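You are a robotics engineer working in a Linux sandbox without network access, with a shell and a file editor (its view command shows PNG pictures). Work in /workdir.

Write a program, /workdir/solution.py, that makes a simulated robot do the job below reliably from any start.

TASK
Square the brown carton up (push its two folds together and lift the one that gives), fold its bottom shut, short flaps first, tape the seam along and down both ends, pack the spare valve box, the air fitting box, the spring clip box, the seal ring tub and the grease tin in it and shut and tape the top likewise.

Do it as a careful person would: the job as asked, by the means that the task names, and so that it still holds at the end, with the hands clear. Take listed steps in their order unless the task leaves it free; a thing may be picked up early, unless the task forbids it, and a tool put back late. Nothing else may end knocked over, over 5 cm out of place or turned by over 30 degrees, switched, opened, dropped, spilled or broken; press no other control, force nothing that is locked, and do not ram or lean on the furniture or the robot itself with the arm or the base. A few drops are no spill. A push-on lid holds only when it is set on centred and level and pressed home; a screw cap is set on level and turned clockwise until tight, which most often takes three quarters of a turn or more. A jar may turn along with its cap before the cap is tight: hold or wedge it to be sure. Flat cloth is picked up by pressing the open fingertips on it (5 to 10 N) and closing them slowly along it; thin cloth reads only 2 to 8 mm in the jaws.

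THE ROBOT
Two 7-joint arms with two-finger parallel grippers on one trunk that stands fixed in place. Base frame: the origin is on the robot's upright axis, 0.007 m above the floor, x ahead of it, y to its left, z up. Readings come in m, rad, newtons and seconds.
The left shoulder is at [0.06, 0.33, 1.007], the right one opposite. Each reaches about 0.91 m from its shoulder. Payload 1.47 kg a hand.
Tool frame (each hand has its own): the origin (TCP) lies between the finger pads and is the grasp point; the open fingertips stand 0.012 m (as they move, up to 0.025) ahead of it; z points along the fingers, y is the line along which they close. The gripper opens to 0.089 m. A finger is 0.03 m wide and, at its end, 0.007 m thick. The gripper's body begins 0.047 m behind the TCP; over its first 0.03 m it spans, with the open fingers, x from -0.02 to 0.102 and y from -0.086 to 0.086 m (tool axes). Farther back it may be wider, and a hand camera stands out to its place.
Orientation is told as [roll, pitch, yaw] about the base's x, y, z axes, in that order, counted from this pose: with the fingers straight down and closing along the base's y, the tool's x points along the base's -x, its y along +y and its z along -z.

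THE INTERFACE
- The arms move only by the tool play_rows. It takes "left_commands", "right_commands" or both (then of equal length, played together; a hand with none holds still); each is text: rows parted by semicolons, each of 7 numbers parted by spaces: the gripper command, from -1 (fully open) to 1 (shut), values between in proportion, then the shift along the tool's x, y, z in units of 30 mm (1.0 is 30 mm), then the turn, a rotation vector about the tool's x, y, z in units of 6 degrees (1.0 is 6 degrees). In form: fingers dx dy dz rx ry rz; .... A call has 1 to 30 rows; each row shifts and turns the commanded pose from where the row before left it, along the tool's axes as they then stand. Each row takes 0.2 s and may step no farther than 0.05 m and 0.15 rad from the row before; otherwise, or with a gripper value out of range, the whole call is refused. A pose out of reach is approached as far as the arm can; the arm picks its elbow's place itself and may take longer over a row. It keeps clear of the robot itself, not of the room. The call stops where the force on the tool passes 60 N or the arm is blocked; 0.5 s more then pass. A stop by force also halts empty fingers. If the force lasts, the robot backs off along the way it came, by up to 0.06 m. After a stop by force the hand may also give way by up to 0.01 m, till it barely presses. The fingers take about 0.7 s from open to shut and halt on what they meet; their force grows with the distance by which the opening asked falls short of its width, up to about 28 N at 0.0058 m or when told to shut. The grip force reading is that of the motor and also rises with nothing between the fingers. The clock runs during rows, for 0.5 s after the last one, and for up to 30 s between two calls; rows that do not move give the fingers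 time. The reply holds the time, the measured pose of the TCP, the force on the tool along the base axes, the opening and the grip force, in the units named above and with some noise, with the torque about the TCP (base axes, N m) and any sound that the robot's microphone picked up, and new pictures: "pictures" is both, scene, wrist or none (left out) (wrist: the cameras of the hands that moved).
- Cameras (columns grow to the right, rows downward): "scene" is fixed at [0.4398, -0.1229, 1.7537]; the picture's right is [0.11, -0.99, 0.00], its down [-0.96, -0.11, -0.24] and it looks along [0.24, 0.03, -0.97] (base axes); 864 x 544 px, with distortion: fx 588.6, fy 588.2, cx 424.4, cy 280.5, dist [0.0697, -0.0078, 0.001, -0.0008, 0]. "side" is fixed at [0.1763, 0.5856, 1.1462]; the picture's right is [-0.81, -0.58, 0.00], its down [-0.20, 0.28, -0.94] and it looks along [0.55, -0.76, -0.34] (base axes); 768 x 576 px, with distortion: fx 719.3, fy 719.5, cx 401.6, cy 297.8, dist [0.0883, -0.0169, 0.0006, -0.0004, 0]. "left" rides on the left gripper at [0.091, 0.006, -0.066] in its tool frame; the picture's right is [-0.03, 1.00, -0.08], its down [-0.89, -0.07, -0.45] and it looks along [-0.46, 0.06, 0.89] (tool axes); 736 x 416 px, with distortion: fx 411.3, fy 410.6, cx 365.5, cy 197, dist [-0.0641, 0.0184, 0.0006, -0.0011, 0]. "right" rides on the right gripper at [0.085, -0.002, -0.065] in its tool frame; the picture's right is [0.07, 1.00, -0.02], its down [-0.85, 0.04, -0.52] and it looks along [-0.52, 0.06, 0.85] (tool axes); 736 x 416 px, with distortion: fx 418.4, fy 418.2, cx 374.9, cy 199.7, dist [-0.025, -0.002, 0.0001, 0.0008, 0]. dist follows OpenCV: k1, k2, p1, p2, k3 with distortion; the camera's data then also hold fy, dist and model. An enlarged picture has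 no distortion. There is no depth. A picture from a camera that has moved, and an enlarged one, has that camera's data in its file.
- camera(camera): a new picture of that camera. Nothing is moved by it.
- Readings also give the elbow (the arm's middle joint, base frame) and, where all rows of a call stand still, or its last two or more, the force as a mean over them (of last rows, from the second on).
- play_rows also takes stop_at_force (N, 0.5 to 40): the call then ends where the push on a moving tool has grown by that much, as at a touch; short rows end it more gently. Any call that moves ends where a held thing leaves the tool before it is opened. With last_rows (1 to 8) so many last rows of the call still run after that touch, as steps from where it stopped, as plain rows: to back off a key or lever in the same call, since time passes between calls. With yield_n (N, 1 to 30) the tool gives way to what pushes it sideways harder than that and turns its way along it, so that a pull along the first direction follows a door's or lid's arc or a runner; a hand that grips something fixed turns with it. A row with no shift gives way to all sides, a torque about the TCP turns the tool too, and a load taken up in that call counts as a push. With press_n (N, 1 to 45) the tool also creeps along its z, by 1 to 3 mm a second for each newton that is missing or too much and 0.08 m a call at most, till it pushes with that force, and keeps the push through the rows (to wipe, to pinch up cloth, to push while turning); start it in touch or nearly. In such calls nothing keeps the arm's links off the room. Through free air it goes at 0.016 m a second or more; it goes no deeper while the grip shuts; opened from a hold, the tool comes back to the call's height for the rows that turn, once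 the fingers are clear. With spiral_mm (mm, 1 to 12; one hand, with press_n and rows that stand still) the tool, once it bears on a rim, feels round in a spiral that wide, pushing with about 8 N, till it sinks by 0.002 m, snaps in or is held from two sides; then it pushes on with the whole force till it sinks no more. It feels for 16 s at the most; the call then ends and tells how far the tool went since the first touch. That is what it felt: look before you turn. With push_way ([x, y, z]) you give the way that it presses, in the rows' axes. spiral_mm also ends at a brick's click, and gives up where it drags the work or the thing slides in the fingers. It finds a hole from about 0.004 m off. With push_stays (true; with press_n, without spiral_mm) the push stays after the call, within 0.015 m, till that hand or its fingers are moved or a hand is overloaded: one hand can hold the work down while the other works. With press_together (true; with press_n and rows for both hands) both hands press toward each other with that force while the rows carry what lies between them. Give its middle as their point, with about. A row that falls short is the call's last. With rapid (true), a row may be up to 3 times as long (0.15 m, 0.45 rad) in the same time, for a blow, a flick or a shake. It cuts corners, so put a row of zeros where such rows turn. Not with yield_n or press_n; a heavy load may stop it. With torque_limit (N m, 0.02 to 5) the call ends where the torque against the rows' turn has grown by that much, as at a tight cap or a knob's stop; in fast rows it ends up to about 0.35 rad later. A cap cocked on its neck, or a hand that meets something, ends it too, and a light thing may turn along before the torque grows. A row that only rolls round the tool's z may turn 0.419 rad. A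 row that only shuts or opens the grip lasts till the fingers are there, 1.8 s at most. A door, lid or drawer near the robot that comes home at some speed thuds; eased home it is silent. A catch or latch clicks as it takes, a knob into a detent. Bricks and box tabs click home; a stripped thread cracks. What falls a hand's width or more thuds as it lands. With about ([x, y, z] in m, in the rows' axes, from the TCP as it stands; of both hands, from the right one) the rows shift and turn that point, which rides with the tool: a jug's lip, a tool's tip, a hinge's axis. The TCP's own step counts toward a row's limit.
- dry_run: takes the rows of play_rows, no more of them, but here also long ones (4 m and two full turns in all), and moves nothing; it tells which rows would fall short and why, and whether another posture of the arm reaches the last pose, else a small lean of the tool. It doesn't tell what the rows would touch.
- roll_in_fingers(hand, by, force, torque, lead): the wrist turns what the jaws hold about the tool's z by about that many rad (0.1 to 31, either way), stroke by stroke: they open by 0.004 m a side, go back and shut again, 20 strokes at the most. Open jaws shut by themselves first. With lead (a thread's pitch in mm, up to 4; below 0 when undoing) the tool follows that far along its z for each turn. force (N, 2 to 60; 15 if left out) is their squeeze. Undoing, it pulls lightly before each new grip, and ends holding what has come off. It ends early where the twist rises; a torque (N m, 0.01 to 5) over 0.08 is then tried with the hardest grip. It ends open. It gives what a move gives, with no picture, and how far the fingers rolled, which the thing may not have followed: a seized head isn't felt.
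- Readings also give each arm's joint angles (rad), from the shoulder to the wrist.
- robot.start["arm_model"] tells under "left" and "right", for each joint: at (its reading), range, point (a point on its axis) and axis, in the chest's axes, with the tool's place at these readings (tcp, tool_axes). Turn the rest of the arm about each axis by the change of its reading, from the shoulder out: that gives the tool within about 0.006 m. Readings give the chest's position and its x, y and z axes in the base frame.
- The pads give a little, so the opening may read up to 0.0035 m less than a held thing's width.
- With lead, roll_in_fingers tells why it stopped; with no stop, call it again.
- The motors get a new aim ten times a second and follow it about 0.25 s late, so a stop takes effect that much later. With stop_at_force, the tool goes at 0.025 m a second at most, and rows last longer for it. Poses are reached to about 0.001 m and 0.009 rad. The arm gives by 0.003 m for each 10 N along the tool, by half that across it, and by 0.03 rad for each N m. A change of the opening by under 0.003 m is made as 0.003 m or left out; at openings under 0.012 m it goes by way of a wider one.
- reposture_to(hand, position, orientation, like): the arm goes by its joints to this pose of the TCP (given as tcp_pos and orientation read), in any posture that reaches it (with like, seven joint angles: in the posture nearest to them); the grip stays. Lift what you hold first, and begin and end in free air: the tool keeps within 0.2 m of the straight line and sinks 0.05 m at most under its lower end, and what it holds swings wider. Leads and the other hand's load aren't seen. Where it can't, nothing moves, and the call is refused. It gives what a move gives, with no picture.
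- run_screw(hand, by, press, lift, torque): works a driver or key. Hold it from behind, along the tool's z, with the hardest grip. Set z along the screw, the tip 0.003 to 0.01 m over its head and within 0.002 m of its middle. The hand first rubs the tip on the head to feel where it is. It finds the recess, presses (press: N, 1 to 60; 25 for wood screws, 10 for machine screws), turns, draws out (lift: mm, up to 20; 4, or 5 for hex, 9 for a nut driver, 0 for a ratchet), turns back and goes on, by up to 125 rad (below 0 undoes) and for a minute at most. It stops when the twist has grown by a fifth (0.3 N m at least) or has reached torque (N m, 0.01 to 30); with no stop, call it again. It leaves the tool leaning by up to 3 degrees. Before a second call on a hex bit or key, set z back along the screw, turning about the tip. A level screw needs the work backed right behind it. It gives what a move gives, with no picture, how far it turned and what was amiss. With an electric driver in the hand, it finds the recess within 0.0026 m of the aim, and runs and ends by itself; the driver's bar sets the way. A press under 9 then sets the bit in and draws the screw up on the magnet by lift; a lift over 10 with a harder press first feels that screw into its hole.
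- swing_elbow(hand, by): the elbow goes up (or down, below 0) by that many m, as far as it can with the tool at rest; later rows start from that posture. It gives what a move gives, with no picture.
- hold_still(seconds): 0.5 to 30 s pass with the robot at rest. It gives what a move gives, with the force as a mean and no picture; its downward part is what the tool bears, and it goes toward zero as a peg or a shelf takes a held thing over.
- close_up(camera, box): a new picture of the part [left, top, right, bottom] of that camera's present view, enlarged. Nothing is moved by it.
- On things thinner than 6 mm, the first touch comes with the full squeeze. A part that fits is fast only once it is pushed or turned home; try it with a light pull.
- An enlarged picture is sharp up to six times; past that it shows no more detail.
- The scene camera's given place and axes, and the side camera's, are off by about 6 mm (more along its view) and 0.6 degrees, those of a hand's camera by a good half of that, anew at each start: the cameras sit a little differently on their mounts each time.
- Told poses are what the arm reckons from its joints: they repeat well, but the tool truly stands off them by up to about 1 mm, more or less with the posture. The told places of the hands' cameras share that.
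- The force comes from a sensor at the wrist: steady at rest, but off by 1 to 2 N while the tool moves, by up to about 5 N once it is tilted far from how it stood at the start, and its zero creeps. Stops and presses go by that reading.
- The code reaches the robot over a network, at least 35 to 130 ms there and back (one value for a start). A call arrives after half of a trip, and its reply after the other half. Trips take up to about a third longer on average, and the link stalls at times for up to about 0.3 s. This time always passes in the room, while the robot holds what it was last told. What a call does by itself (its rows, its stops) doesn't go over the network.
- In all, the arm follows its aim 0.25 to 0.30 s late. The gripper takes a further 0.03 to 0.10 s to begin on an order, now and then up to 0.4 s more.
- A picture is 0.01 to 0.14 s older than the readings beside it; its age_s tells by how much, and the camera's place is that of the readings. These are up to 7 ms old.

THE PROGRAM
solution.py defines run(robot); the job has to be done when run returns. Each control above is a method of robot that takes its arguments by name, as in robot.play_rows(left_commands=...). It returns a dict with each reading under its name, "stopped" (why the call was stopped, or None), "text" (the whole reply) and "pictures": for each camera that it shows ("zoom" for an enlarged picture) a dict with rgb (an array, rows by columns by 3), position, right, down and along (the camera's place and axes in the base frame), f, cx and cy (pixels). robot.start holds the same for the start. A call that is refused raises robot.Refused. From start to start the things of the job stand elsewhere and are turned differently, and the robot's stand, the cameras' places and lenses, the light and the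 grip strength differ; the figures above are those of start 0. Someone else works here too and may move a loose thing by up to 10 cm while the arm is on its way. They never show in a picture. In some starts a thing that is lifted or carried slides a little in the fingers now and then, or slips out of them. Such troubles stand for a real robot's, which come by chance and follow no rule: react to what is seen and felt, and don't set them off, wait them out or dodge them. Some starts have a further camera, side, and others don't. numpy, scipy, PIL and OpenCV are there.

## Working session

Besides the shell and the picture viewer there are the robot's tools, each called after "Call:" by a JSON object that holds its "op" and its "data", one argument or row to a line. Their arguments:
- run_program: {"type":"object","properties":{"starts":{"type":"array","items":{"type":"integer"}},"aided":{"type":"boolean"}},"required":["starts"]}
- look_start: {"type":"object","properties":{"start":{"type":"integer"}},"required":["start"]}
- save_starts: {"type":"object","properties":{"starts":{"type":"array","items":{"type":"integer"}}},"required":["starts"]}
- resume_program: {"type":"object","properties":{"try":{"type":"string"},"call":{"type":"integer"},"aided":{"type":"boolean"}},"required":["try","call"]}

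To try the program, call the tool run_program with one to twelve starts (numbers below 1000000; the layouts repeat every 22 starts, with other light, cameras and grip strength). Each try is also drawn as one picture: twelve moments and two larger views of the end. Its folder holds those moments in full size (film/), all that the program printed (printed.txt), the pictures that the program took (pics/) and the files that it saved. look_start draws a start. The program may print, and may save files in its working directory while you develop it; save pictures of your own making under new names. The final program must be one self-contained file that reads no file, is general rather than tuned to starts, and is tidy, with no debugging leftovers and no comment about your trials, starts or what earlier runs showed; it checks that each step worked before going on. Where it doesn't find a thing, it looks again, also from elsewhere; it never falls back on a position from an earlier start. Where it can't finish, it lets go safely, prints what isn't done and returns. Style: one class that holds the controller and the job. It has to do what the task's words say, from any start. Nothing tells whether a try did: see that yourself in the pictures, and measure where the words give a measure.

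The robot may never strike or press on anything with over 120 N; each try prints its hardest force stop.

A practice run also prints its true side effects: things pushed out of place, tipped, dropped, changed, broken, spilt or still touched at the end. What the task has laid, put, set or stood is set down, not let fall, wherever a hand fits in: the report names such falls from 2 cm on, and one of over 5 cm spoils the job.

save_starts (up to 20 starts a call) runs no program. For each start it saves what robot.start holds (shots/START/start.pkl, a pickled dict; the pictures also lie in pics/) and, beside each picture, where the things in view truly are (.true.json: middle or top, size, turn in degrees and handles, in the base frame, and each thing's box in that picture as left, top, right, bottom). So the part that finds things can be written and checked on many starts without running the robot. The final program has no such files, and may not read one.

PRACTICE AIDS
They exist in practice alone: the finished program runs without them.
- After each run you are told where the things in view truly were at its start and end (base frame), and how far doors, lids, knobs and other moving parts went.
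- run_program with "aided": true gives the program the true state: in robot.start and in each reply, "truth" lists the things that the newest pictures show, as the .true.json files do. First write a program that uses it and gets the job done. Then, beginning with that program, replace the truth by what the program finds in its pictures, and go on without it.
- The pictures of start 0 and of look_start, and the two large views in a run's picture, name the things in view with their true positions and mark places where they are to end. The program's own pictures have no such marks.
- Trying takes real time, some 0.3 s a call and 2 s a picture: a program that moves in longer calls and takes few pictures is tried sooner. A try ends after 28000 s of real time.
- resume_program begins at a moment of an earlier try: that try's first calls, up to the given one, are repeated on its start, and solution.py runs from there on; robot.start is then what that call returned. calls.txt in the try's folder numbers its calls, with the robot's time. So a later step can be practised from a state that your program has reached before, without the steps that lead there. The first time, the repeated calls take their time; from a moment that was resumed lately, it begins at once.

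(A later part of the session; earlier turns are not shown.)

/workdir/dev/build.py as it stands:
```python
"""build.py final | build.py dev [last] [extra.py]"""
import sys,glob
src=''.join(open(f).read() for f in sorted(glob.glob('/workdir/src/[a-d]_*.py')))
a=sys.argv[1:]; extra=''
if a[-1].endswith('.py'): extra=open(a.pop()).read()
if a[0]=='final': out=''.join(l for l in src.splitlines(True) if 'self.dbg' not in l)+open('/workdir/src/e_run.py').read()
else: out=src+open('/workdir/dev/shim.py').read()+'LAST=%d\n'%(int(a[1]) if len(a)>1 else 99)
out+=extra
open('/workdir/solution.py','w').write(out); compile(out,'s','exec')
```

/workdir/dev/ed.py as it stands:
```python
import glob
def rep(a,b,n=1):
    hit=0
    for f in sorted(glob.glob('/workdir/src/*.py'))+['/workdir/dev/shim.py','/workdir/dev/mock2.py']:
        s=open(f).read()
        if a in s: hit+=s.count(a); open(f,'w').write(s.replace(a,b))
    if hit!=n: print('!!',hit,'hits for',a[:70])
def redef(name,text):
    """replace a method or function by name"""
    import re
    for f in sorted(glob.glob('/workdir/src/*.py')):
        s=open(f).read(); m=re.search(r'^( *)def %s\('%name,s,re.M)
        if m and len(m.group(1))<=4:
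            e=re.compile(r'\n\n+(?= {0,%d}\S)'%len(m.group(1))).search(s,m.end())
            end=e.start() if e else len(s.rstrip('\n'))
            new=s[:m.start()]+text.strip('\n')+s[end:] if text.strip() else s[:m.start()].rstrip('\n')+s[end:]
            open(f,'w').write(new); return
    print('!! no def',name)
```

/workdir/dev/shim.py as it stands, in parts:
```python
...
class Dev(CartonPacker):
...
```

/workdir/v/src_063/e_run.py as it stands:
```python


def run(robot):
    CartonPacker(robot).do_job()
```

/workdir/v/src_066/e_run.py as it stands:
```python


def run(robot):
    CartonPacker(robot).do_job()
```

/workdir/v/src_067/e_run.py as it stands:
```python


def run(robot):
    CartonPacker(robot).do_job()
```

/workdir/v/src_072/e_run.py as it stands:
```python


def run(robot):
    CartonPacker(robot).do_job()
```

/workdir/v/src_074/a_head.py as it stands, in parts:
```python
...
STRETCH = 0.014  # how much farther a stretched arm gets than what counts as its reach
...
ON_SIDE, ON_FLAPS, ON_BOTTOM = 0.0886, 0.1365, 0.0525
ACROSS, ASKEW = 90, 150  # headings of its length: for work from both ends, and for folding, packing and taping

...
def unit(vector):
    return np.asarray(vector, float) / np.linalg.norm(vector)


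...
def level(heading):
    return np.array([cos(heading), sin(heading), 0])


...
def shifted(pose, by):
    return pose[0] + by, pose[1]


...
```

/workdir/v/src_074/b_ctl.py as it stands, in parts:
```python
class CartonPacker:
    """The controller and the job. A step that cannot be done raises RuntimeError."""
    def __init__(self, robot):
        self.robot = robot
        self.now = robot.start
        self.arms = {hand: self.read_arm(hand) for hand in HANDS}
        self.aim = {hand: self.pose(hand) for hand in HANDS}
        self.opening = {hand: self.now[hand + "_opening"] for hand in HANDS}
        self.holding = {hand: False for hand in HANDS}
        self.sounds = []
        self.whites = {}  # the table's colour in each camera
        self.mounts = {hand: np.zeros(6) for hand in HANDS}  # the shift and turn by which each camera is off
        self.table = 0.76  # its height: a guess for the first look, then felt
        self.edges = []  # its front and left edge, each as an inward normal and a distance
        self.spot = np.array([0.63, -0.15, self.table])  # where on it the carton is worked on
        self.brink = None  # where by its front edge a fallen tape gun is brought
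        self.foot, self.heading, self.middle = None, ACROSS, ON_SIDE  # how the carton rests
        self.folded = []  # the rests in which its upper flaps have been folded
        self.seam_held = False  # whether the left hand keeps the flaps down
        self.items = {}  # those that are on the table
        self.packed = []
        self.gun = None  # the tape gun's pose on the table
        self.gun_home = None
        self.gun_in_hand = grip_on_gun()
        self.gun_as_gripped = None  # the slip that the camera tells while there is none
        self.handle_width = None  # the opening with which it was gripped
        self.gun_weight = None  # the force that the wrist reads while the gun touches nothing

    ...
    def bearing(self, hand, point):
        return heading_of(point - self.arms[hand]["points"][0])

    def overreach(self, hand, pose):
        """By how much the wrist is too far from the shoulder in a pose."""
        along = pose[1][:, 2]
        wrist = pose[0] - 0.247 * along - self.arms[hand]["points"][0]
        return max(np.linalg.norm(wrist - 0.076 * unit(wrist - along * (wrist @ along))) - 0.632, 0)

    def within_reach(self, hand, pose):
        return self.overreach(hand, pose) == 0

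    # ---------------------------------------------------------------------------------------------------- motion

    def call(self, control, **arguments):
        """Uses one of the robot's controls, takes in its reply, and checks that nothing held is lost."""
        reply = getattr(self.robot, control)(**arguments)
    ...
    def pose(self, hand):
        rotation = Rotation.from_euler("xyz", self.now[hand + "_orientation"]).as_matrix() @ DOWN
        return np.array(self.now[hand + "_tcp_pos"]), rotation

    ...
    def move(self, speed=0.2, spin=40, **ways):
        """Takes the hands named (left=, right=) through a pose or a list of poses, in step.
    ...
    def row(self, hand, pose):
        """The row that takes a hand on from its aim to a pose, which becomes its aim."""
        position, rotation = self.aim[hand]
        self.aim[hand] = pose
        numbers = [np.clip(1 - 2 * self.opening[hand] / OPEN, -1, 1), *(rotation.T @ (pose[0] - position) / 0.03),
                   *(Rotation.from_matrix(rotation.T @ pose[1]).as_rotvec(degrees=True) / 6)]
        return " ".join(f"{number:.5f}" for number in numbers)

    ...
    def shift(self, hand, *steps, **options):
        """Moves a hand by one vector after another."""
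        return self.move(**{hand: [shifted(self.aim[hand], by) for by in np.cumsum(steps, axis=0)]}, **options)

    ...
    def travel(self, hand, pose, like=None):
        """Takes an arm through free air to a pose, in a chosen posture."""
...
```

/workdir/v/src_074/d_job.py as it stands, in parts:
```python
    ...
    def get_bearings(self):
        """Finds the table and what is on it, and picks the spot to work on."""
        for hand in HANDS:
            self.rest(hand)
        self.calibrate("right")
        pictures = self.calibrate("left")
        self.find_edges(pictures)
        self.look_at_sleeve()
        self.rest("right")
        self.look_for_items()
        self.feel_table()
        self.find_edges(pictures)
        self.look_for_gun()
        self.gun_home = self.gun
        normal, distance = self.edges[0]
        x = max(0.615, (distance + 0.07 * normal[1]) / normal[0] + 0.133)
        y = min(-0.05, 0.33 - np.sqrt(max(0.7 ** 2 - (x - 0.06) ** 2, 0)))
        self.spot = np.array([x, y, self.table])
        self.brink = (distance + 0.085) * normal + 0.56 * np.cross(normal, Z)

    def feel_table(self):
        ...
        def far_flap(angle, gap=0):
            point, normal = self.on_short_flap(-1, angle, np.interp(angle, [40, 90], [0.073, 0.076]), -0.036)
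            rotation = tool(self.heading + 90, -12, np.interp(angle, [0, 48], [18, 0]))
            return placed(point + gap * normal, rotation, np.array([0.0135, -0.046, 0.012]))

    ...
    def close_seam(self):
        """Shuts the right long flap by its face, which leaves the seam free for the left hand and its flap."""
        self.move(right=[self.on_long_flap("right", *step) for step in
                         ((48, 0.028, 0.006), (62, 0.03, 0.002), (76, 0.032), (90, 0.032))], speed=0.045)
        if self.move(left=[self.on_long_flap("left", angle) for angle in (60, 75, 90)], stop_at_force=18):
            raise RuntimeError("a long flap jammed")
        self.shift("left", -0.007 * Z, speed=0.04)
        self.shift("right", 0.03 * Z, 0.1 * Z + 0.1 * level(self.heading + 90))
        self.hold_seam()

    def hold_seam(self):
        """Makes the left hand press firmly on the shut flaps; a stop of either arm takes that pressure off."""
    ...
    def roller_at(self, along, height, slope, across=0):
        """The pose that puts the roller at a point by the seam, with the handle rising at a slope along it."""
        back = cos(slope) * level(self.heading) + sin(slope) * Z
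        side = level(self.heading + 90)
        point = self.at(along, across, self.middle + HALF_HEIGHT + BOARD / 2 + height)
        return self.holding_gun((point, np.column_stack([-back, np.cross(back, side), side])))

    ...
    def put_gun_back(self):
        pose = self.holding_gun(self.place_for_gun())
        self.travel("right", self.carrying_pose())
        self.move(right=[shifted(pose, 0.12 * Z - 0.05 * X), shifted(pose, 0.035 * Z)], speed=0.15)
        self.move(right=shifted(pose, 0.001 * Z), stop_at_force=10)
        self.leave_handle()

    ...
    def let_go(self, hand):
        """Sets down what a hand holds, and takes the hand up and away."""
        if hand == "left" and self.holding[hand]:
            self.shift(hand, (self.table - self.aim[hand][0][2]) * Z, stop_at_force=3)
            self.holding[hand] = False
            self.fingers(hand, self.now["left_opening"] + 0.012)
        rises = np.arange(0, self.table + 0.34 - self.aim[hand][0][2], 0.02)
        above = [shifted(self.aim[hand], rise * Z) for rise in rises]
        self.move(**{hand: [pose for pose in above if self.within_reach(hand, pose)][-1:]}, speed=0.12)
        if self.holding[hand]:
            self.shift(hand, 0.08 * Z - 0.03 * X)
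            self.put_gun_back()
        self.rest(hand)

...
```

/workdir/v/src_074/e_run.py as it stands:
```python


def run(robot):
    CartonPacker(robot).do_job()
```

```bash
cd /workdir && python3 - <<'E'
import sys; sys.path.insert(0,'dev')
from ed import *
rep('''ACROSS, ASKEW = 90, 150  # headings of its length: for work from both ends, and for folding, packing and taping''',
'''ACROSS = 90  # the heading of its length for work from both ends''')
rep('ASKEW','self.askew',6)
rep('''  # where on it the carton is worked on
''','''  # where on it the carton is worked on
        self.askew = 150  # the heading of the carton's length for folding, packing and taping
''')
rep('''        self.spot = np.array([x, y, self.table])
''','''        self.spot = np.array([x, y, self.table])
        self.askew = np.interp(x, (0.645, 0.7), (150, 140))  # this keeps its far end within the tape gun's reach
''')
rep('''        self.hold_seam()
        self.move(right=[self.roller_at(-0.165, -0.052, 81, -0.1), self.roller_at(-0.165, -0.052, 81)], speed=0.15)
''','''        way_in = [self.roller_at(-0.165, -0.052, 81, across) for across in (-0.1, 0)]
        if self.overreach("right", way_in[-1]) > STRETCH / 2:
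            self.askew, self.seam_held = self.heading - 10, False
            raise RuntimeError("the carton has to be turned to bring its far end within reach")
        self.hold_seam()
        self.move(right=way_in, speed=0.15)
''')
rep('''    def within_reach(self, hand, pose):
        return self.overreach(hand, pose) == 0
''','''    def within_reach(self, hand, pose):
        return self.overreach(hand, pose) == 0

    def reachable(self, hand, pose):
        """A pose, drawn level toward the shoulder if it is too far from it."""
        return shifted(pose, -1.6 * self.overreach(hand, pose) * level(self.bearing(hand, pose[0])))
''')
rep('''            self.shift(hand, 0.08 * Z - 0.03 * X)
            self.put_gun_back()''','''            self.move(right=self.reachable(hand, shifted(self.aim[hand], 0.08 * Z - 0.03 * X)))
            self.put_gun_back()''')
E
awk 'length>120' src/*.py; cat dev/x_fold.py; cat dev/shim.py | tail -60
```

```text
def _mp(s,pairs,**k):
    if sys._getframe(1).f_code.co_name!='fold_short_flaps': return CartonPacker.move_pairs(s,pairs,**k)
    W=[]
    for p in pairs:
        CartonPacker.move_pairs(s,[p],pictures='both',**k)
        A=turn(Z,s.heading); t=s.T('brown carton inside')
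        st={t['name'].replace('brown carton ','').replace(' flap','').replace(' bottom','B').replace(' top','T'):t['now'] for t in s.now.get('truth',[]) if 'now' in t}
        W.append(st.get('left wall',st.get('right wall',180-st.get('back wall',180))))
    s.log('F',J(s.force('left')@A),J(s.force('right')@A),'wall',J(W),[st.get(n) for n in('leftB','rightB','frontB','backB')],t and (J((np.array(t['top'])-s.foot)@A[:,:2]*1e3,0),round(wrap(2*(t['yaw']-s.heading))/2,1)))
Dev.move_pairs=_mp
_fl=CartonPacker.fold_long_flaps
def _fl2(s):
    s.nf=getattr(s,'nf',0)+1
    if s.nf==1: raise RuntimeError('forced')
    _fl(s)
Dev.fold_long_flaps=_fl2
_cs=CartonPacker.close_seam
def _cs2(s):
    _cs(s)
    s.nc=getattr(s,'nc',0)+1
    if s.nc==1: s.seam_held=False; raise RuntimeError('forced 2')
    s.log('held',J(s.force('left')))
Dev.close_seam=_cs2
    def __getattr__(s,control):
        def go(**k):
            P=s.P
            try: r=getattr(s.r,control)(**k); s.n+=1
            except s.Refused as e: s.n+=1; print(s.n,'REFUSED',str(e)[:250],k.get('like'),file=TRACE); raise
            f=sys._getframe(2); names=[]
            while f and f.f_code.co_name not in('persist','do_job','w'):
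                if f.f_code.co_name not in ('move','move_pairs','shift','reposture','picture','<lambda>','pictures_from','<genexpr>','overlook_carton'): names.append('%s:%d'%(f.f_code.co_name,f.f_lineno))
                f=f.f_back
            where='<'.join(names[:3])
            for t in r.get('truth',[]): s.seen[t['name']]=t
            if 'left_tcp_pos' in r: s.last=r
            L=s.last; A=np.array
            hands=[h for h in HANDS if h+'_commands' in k or k.get('hand')==h or (control!='camera' and np.linalg.norm(L[h+'_wrist_force'])>6)]
            notes=' | '.join(l for l in r['text'].split('\n') if l and not l.startswith(('left_','right_','chest','clock')) and 'joints allow' not in l and 'as was asked' not in l)+' TOUCH'*('as was asked' in r['text'])
            print(s.n,'%.0f'%L['clock'],where,*['%s p%s F%s o%.1f/%.0f q%s'%(h[0],J(A(L[h+'_tcp_pos'])*1e3,0),J(L[h+'_wrist_force']),L[h+'_opening']*1e3,L[h+'_finger_force'],J(L[h+'_joint angles'])) for h in hands],notes[:140] if control!='camera' else k['camera'],file=TRACE)
            if control=='camera':
                p=dict(r['pictures'][k['camera']]); p['rgb']=cv2.imencode('.png',p['rgb'])[1]
                pickle.dump(dict(pic=p,cam=k['camera'],where=where,truth=r.get('truth'),state={k:v for k,v in P.__dict__.items() if k not in ('robot','now','dbg','dbg0')},pose={h:P.pose(h) for h in HANDS}),open('p%04d.pkl'%s.n,'wb'))
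            return r
        return go
class Dev(CartonPacker):
    def T(s,n): return next((t for t in s.now.get('truth',[]) if t['name']==n),None)
    def log(s,*a): print(' ',s.robot.n,*a)
    def state(s): return {t['name'].replace('brown carton ','').replace(' flap','').replace(' bottom','B').replace(' top','T'):t['now'] for t in s.now.get('truth',[]) if abs(t.get('now',0))>1}
    def persist(s,step,tries):
        s.k=getattr(s,'k',-1)+1
        if s.k>LAST: return
        print('STEP',s.k,step.__name__,'call',s.robot.n,'t %.0f'%s.now['clock'])
        def w():
            try: return step()
            except Exception as e:
                print('!',s.robot.n,str(e)[:90] if isinstance(e,RuntimeError) else repr(e),'<'.join(['%s:%d'%(f.name,f.lineno) for f in traceback.extract_tb(e.__traceback__) if f.name not in('move','call','w','move_pairs','shift','reposture')][::-1][:3]))
                for c in ('scene','side'):
                    try: s.robot.camera(camera=c)
                    except Exception: pass
                raise
        super().persist(w,tries)
        if s.k==0: s.log('table %.4f'%s.table,s.spot,[(round(heading_of(n)),round(float(d),3)) for n,d in s.edges])
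        if s.k==len(s.steps())-1: print('END',s.robot.n,'t %.0f'%s.now['clock'])
    def find_item(s,p,n):
        r=super().find_item(p,n); t=s.T(n)
        if not r: s.log('no',n)
        elif t and np.linalg.norm(r['foot'][:2]-t['centre'][:2])>.005: s.log('item err',n,J((r['foot'][:2]-t['centre'][:2])*1e3))
        return r
    def find_sleeve(s,*p):
        a=super().find_sleeve(*p); s.log('sleeve',a and '%.1f'%a,J(s.foot[:2]*1e3,0),'%.1f share %.2f'%(s.heading,s.dbg[0]),s.state()); return a
    def find_carton(s,p,shut):
        f,h=s.foot,s.heading; a=super().find_carton(p,shut); t=s.T('brown carton inside')
        s.log('carton',a and '%.1f'%a,'moved',J((s.foot-f)[:2]*1e3),'%.1f share %.2f'%(s.heading-h,s.dbg[0]),*(['err',J((s.foot[:2]-t['top'][:2])*1e3),'%.1f'%(wrap(2*(s.heading-t['yaw']))/2)] if t else [])); return a
    def shows_tape(s,*a):
        r=super().shows_tape(*a); s.log('tape',r,J(s.dbg,2)); return r
    def find_gun_in_hand(s,p):
        r=super().find_gun_in_hand(p); s.log('inhand',r is not None and J(r*[1e3,1e3,1e3,1])); return r
    def find_gun(s,p,**k):
        r=super().find_gun(p,**k); s.log('gun',r and (J((r[0]+r[1]@GUN_MIDDLE)[:2]*1e3,0),round(heading_of(r[1][:,0])),round(r[1][2,2]))); return r
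def run(robot):
    global TRACE
    sys.stdout=open('log.txt','w',buffering=1); TRACE=open('trace.txt','w',buffering=1)
    spy=Spy(robot); spy.P=Dev(spy); spy.P.do_job()
```

```bash
cd /workdir; cat > dev/x_far.py <<'E'

_gb=CartonPacker.get_bearings
def get_bearings(s):
    _gb(s); s.askew=157
Dev.get_bearings=get_bearings
E
python3 dev/build.py dev 99 dev/x_far.py
```

```text
(no output)
```

Call:
{"op": "run_program", "data": {
  "starts": [225,203,181]
}}

```text
start 225: the program ran to its end; ended at 279 s after 155 calls; force stops 0; side effects: none; picture: runs/076_start225/film.png
truly, at the start (base frame, m): brown carton middle [0.663, -0.175, 0.756], turned -91.0 degrees; spare valve box middle [0.772, 0.034, 0.773], turned -79.0 degrees; brown carton inside top [0.619, -0.174, 0.842], turned -91.0 degrees; air fitting box middle [0.633, 0.183, 0.771], turned 152.0 degrees; spring clip box middle [0.743, 0.247, 0.769], turned 14.0 degrees; seal ring tub middle [0.865, 0.065, 0.774], turned -72.0 degrees; grease tin middle [0.669, 0.041, 0.771], turned 139.0 degrees; brown carton back bottom flap middle [0.565, -0.343, 0.765], turned to 0.0 degrees (shut 90.0, open 0.0); brown carton front bottom flap middle [0.569, -0.173, 0.756], turned to 0.0 degrees (shut 90.0, open 0.0); brown carton left bottom flap middle [0.574, -0.138, 0.762], turned to 0.0 degrees (shut 90.0, open 0.0); brown carton right bottom flap middle [0.568, -0.378, 0.759], turned to -0.0 degrees (shut 90.0, open 0.0); brown carton back wall middle [0.659, -0.345, 0.765], turned to 178.0 degrees (shut 90.0, open 0.0); brown carton left wall middle [0.664, -0.14, 0.762], turned to 2.0 degrees (shut 90.0, open 0.0); brown carton right wall middle [0.658, -0.38, 0.759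], turned to 2.0 degrees (shut 90.0, open 0.0)
truly, at the end (base frame, m): brown carton middle [0.658, -0.129, 0.89], turned -23.0 degrees; spare valve box middle [0.728, 0.335, 0.773], turned 0.0 degrees; brown carton inside top [0.692, -0.049, 0.935], turned -23.0 degrees; air fitting box middle [0.633, 0.183, 0.771], turned 152.0 degrees; spring clip box middle [0.743, 0.247, 0.769], turned 14.0 degrees; seal ring tub middle [0.787, 0.17, 0.774], turned -68.0 degrees; grease tin middle [0.653, 0.275, 0.771], turned 160.0 degrees; brown carton left bottom flap middle [0.589, -0.006, 0.98], turned to 0.0 degrees (shut 90.0, open 0.0); brown carton back bottom flap middle [0.744, 0.022, 0.984], turned to 0.1 degrees (shut 90.0, open 0.0)
truly, parts that move: brown carton back bottom flap turns from 90 (shut) to 0 (open) degrees: 0 at the start, 0 to 0.1 on the way, 0.1 at the end; brown carton front bottom flap turns from 90 (shut) to 0 (open) degrees: 0 at the start, 0 to 0.1 on the way, -0 at the end; brown carton left bottom flap turns from 90 (shut) to 0 (open) degrees: 0 at the start, 0 to 0 on the way, 0 at the end; brown carton right bottom flap turns from 90 (shut) to 0 (open) degrees: -0 at the start, -0 to -0 on the way, 0 at the end; brown carton back wall turns from 90 (shut) to 0 (open) degrees: 178 at the start, 45 to 178 on the way, 96.8 at the end; brown carton left wall turns from 90 (shut) to 0 (open) degrees: 2 at the start, 2 to 103.5 on the way, 83.2 at the end; brown carton right wall turns from 90 (shut) to 0 (open) degrees: 2 at the start, 2 to 135 on the way, 83.2 at the end; brown carton right top flap turns from 90 (shut) to 0 (open) degrees: -0 at the start, -0 to -0 on the way, 0 at the end

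start 203: the program ran to its end; ended at 985 s after 515 calls; force stops 0; side effects: none; picture: runs/076_start203/film.png
truly, at the start (base frame, m): brown carton middle [0.663, -0.175, 0.756], turned -91.0 degrees; spare valve box middle [0.772, 0.034, 0.773], turned -79.0 degrees; brown carton inside top [0.619, -0.174, 0.842], turned -91.0 degrees; air fitting box middle [0.633, 0.183, 0.771], turned 152.0 degrees; spring clip box middle [0.743, 0.247, 0.769], turned 14.0 degrees; seal ring tub middle [0.865, 0.065, 0.774], turned -72.0 degrees; grease tin middle [0.669, 0.041, 0.771], turned 139.0 degrees; brown carton front bottom flap middle [0.569, -0.173, 0.756], turned to 0.0 degrees (shut 90.0, open 0.0); brown carton left bottom flap middle [0.574, -0.138, 0.762], turned to 0.0 degrees (shut 90.0, open 0.0); brown carton back bottom flap middle [0.565, -0.343, 0.765], turned to 0.0 degrees (shut 90.0, open 0.0); brown carton right bottom flap middle [0.568, -0.378, 0.759], turned to -0.0 degrees (shut 90.0, open 0.0); brown carton left wall middle [0.664, -0.14, 0.762], turned to 2.0 degrees (shut 90.0, open 0.0); brown carton back wall middle [0.659, -0.345, 0.765], turned to 178.0 degrees (shut 90.0, open 0.0); brown carton right wall middle [0.658, -0.38, 0.759], turned to 2.0 degrees (shut 90.0, open 0.0); brown carton left top flap middle [0.754, -0.142, 0.762], turned to 0.0 degrees (shut 90.0, open 0.0); brown carton front top flap middle [0.757, -0.177, 0.756], turned to 0.0 degrees (shut 90.0, open 0.0)
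truly, at the end (base frame, m): brown carton middle [0.737, 0.023, 0.806], turned -34.0 degrees; spare valve box middle [0.607, -0.068, 0.78], turned -34.0 degrees; air fitting box middle [0.763, -0.061, 0.778], turned -180.0 degrees; spring clip box middle [0.696, -0.125, 0.776], turned -31.0 degrees; grease tin middle [0.637, 0.002, 0.778], turned 98.0 degrees
truly, parts that move: brown carton front bottom flap turns from 90 (shut) to 0 (open) degrees: 0 at the start, -1.4 to 90.3 on the way, 90 at the end; brown carton left bottom flap turns from 90 (shut) to 0 (open) degrees: 0 at the start, 0 to 97.7 on the way, 89.7 at the end; brown carton back bottom flap turns from 90 (shut) to 0 (open) degrees: 0 at the start, 0 to 90.3 on the way, 90 at the end; brown carton right bottom flap turns from 90 (shut) to 0 (open) degrees: -0 at the start, -0 to 96 on the way, 89.7 at the end; brown carton left wall turns from 90 (shut) to 0 (open) degrees: 2 at the start, 2 to 108.7 on the way, 90.4 at the end; brown carton back wall turns from 90 (shut) to 0 (open) degrees: 178 at the start, 45.1 to 178 on the way, 89.6 at the end; brown carton right wall turns from 90 (shut) to 0 (open) degrees: 2 at the start, 2 to 134.9 on the way, 90.4 at the end; brown carton left top flap turns from 90 (shut) to 0 (open) degrees: 0 at the start, 0 to 97.4 on the way, 90 at the end

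start 181: the program ran to its end; ended at 280 s after 155 calls; force stops 0; side effects: none; picture: runs/076_start181/film.png
truly, at the start (base frame, m): brown carton middle [0.663, -0.175, 0.756], turned -91.0 degrees; spare valve box middle [0.772, 0.034, 0.773], turned -79.0 degrees; brown carton inside top [0.619, -0.174, 0.842], turned -91.0 degrees; air fitting box middle [0.633, 0.183, 0.771], turned 152.0 degrees; spring clip box middle [0.743, 0.247, 0.769], turned 14.0 degrees; seal ring tub middle [0.865, 0.065, 0.774], turned -72.0 degrees; grease tin middle [0.669, 0.041, 0.771], turned 139.0 degrees; brown carton back bottom flap middle [0.565, -0.343, 0.765], turned to 0.0 degrees (shut 90.0, open 0.0); brown carton front bottom flap middle [0.569, -0.173, 0.756], turned to 0.0 degrees (shut 90.0, open 0.0); brown carton left bottom flap middle [0.574, -0.138, 0.762], turned to 0.0 degrees (shut 90.0, open 0.0); brown carton right bottom flap middle [0.568, -0.378, 0.759], turned to -0.0 degrees (shut 90.0, open 0.0); brown carton back wall middle [0.659, -0.345, 0.765], turned to 178.0 degrees (shut 90.0, open 0.0); brown carton left wall middle [0.664, -0.14, 0.762], turned to 2.0 degrees (shut 90.0, open 0.0); brown carton right wall middle [0.658, -0.38, 0.759], turned to 2.0 degrees (shut 90.0, open 0.0)
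truly, at the end (base frame, m): brown carton middle [0.657, -0.13, 0.89], turned -23.0 degrees; spare valve box middle [0.745, 0.335, 0.773], turned 0.0 degrees; brown carton inside top [0.691, -0.05, 0.935], turned -23.0 degrees; air fitting box middle [0.633, 0.183, 0.771], turned 152.0 degrees; spring clip box middle [0.743, 0.247, 0.769], turned 14.0 degrees; seal ring tub middle [0.792, 0.171, 0.774], turned -66.0 degrees; grease tin middle [0.657, 0.275, 0.771], turned 159.0 degrees; brown carton left bottom flap middle [0.588, -0.006, 0.98], turned to 0.0 degrees (shut 90.0, open 0.0); brown carton back bottom flap middle [0.742, 0.022, 0.984], turned to 0.1 degrees (shut 90.0, open 0.0)
truly, parts that move: brown carton back bottom flap turns from 90 (shut) to 0 (open) degrees: 0 at the start, 0 to 0.1 on the way, 0.1 at the end; brown carton front bottom flap turns from 90 (shut) to 0 (open) degrees: 0 at the start, 0 to 0.4 on the way, 0 at the end; brown carton left bottom flap turns from 90 (shut) to 0 (open) degrees: 0 at the start, 0 to 0 on the way, 0 at the end; brown carton right bottom flap turns from 90 (shut) to 0 (open) degrees: -0 at the start, -0 to -0 on the way, -0 at the end; brown carton back wall turns from 90 (shut) to 0 (open) degrees: 178 at the start, 45.2 to 178 on the way, 96.3 at the end; brown carton left wall turns from 90 (shut) to 0 (open) degrees: 2 at the start, 2 to 108.3 on the way, 83.7 at the end; brown carton right wall turns from 90 (shut) to 0 (open) degrees: 2 at the start, 2 to 134.8 on the way, 83.7 at the end; brown carton right top flap turns from 90 (shut) to 0 (open) degrees: -0 at the start, -0 to -0 on the way, -0 at the end
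```

```bash
cd /workdir && dev/sum.sh 076; tail -14 runs/076_start225/trace.txt | cut -c1-260; grep -A14 "STEP 4" runs/076_start203/log.txt | cut -c1-150; sed -n '489,562p' src/d_job.py
```

```text
05-03:32
== 181 3 
! 148 the right arm does not reach [ 0.779 -0.117  1.089] inverse:430<travel:538<fold_short_flaps:1476
! 151 the right arm does not reach [ 0.779 -0.117  1.089] inverse:430<travel:538<fold_short_flaps:1476
! 153 the right arm does not reach [ 0.779 -0.117  1.089] inverse:430<travel:538<fold_short_flaps:1476
Stopped: the right arm does not reach [ 0.779 -0.117  1.089]. 
== 203 9 END 515 t 984
! 187 the carton has to be turned to bring its far end within reach lay_strip:1731<tape_seam:1776
== 225 3 
! 148 the right arm does not reach [ 0.783 -0.116  1.09 ] inverse:430<travel:538<fold_short_flaps:1476
! 151 the right arm does not reach [ 0.783 -0.116  1.09 ] inverse:430<travel:538<fold_short_flaps:1476
! 153 the right arm does not reach [ 0.783 -0.116  1.09 ] inverse:430<travel:538<fold_short_flaps:1476
Stopped: the right arm does not reach [ 0.783 -0.116  1.09 ]. 
142 267 fingers:532<turn_askew:1388<stand_bottom_up:1420 r p[605 -51 1011] F[0.5 0.5 -0.4] o3.6/24 q[0.5 0.5 -0.0 1.2 0.0 1.4 2.0] 
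143 271 turn_askew:1390<stand_bottom_up:1420 r p[658 -129 1011] F[0.5 0.6 0.3] o3.6/24 q[0.3 0.6 0.1 1.1 -0.1 1.5 0.8] 
144 272 fingers:532<turn_askew:1392<stand_bottom_up:1420 r p[658 -129 1011] F[0.5 0.5 -0.1] o40.0/0 q[0.3 0.6 0.1 1.1 -0.1 1.4 0.8] 
145 273 turn_askew:1393<stand_bottom_up:1420 r p[656 -130 1100] F[0.2 0.3 -0.2] o40.0/0 q[0.3 0.8 0.1 0.4 -0.1 1.9 0.7] 
146 275 travel:544<look_at_carton:905<turn_askew:1382 r p[642 -90 1273] F[0.4 0.3 -0.3] o40.0/0 q[0.5 0.3 -0.0 1.0 -0.3 1.3 0.5] 
147 276 fingers:532<look_at_carton:905<turn_askew:1382 r p[642 -90 1273] F[0.6 0.3 -0.2] o88.8/0 q[0.5 0.3 -0.0 1.0 -0.3 1.3 0.5] 
148 276 look_at_carton:905<turn_askew:1382<stand_bottom_up:1420 right
149 276  scene
150 276  side
151 279 travel:544<rest:562<let_go:1913 r p[520 -470 1270] F[0.8 0.2 -0.6] o88.8/0 q[-0.4 -0.3 -0.0 1.8 0.3 1.1 -0.4] 
152 279  scene
153 279  side
154 279  scene
155 279  side
STEP 4 tape_seam call 169 t 330
  172 carton -0.1 moved [3.5 -4.7] -1.0 share 0.80
  174 gun ('[764 -586]', 32, 1)
  176 gun ('[765 -588]', 31, 1)
  180 inhand [-0.3 0.0 0.4 1.5]
  187 inhand [-1.3 -0.3 1.0 0.4]
! 187 the carton has to be turned to bring its far end within reach lay_strip:1731<tape_seam:1776
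  204 carton -0.5 moved [0.0 -1.9] 0.5 share 0.84
  204 tape True [0.26 0.39 0.51 0.66 1.46 1.06 0.98 1.12 0.60 0.59 0.43 0.23]
  208 tape False [0.04 0.00 0.01]
  218 carton 0.4 moved [0.9 4.7] -0.1 share 0.82
  230 carton 0.4 moved [-0.8 -1.8] -0.1 share 0.84
  232 gun ('[769 -584]', 32, 1)
  234 gun ('[768 -586]', 32, 1)
  238 inhand [0.8 -0.4 0.1 1.6]
    def on_short_flap(self, end, angle, radius, across):
        """A point on the outside of the near (1) or far (-1) short flap, and the normal there."""
        out = end * level(self.heading)
        normal = cos(angle) * out + sin(angle) * Z
        hinge = self.at(end * (HALF_LENGTH + BOARD / 2), across, self.middle + HALF_HEIGHT - SHORT_DROP)
        return hinge + radius * (cos(angle) * Z - sin(angle) * out) + BOARD / 2 * normal, normal

    def on_long_flap(self, hand, angle, inset=None, gap=0):
        """The pose of a hand on its long flap: on the edge, firmly enough to lead it by friction, or inset from it."""
        if hand == "left":
            side, along, rotation = 1, 0.07, tool(self.heading - 90, 0, -20)
        else:
            side, along, rotation = -1, -0.03, tool(self.heading + 90, -22)
        radius = FLAP - (inset or np.interp(angle, [0, 30, 60, 90], [0.0095, 0.0055, 0.0025, 0.0005]))
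        across = HALF_WIDTH + BOARD / 2 + (BOARD / 2 + gap) * cos(angle) - radius * sin(angle)
        height = self.middle + HALF_HEIGHT + radius * cos(angle) + (BOARD / 2 + gap) * sin(angle)
        return placed(self.at(along, side * across, height), rotation)

    def fold_shut(self):
        """Folds the four flaps that stand up. It ends with the left hand pressing on the seam."""
        if self.middle in self.folded:
            self.shut_long_flaps()
            return
        self.fold_short_flaps()
        self.fold_long_flaps()
        self.folded.append(self.middle)
        self.close_seam()

    def fold_short_flaps(self):
        """Folds both short flaps down together; the open right hand then spans the gap and holds the two.

        The left hand pushes a little nearer to the robot than the right one, which keeps the carton square.
        """
        def near_flap(angle, gap=0):
            point, normal = self.on_short_flap(1, angle, np.interp(angle, [20, 55], [0.068, 0.045]), -0.047)
            return touching(point + gap * normal, normal, tool(self.heading - 195, 50))

        def far_flap(angle, gap=0):
            point, normal = self.on_short_flap(-1, angle, np.interp(angle, [40, 90], [0.073, 0.076]), -0.036)
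            rotation = tool(self.heading + 90, -12, np.interp(angle, [0, 48], [18, 0]))
            return placed(point + gap * normal, rotation, np.array([0.0135, -0.046, 0.012]))

        self.travel("right", shifted(far_flap(0, 0.024), 0.08 * Z))
        self.fingers("right", OPEN)
        self.travel("left", shifted(near_flap(0, 0.016), 0.07 * Z))
        self.fingers("left", 0)
        self.move(left=near_flap(0, 0.016), right=far_flap(0, 0.024), speed=0.1)
        free = self.force("left") + self.force("right")
        angles = [(0, 0), (15, 15), (32, 28), (50, 38), (68, 48), (85, 60), (100, 75), (100, 90)]
        way = [(near_flap(near), far_flap(far)) for near, far in angles] + [(near_flap(100), far_flap(90, -0.011))]
        self.move_pairs(way[:4], speed=0.05)
        for _ in range(4):
            self.move_pairs(way[4:], speed=0.05)
            if (self.force("left") + self.force("right") - free)[2] < 20:
                break
            self.move_pairs(way[:2:-1], speed=0.07)  # they have caught on the long walls, and come free as they rise
        else:
            raise RuntimeError("the short flaps jam")
        self.shift("left", 0.03 * Z + 0.02 * level(self.heading), 0.12 * Z + 0.04 * level(self.heading))
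        self.travel("left", shifted(self.aim["left"], 0.02 * Z))  # brings the elbow back up

    def fold_long_flaps(self):
        """Half folded, the left long flap keeps the short ones down, and the right hand is free for its own."""
        self.move(left=shifted(self.on_long_flap("left", 0), 0.04 * Z))
        free = self.force("left")
        self.move(left=[self.on_long_flap("left", angle) for angle in (0, 5, 15, 30, 40, 50)], speed=0.045)
        if np.linalg.norm(self.force("left") - free) < 2.5:
            raise RuntimeError("a long flap did not follow the fingers")
        self.shift("right", -0.12 * self.aim["right"][1][:, 2], speed=0.12)
        self.opening["right"] = 0
        self.move(right=shifted(self.on_long_flap("right", 0), 0.03 * Z), speed=0.05)
        self.move(right=[self.on_long_flap("right", angle) for angle in (0, 5, 15, 30, 45, 60, 75, 84, 70, 55)],
                  speed=0.045)
```

```bash
cd /workdir && python3 - <<'E'
import sys; sys.path.insert(0,'dev')
from ed import *
rep('''self.travel("right", shifted(far_flap(0, 0.024), 0.08 * Z))''','''self.travel("right", self.reachable("right", shifted(far_flap(0, 0.024), 0.08 * Z)))''')
E
cat > dev/x_reach.py <<'E'

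def _row(s,hand,pose):
    along = pose[1][:, 2]; wrist = pose[0] - 0.247 * along - s.arms[hand]["points"][0]
    o=1000*(np.linalg.norm(wrist - 0.076 * unit(wrist - along * (wrist @ along))) - 0.632)
    if o>-22:
        f=sys._getframe(1); names=[]
        while f and len(names)<2:
            if f.f_code.co_name not in ('move','move_pairs','shift','<genexpr>','<dictcomp>','fingers','roll'): names.append('%s:%d'%(f.f_code.co_name,f.f_lineno))
            f=f.f_back
        print('<'.join(names),hand,s.middle,'%.0f'%o,file=REACH)
    return CartonPacker.row(s,hand,pose)
REACH=open('reach.txt','w',buffering=1)
Dev.row=_row
E
python3 dev/build.py dev 99 dev/x_reach.py
```

```text
(no output)
```

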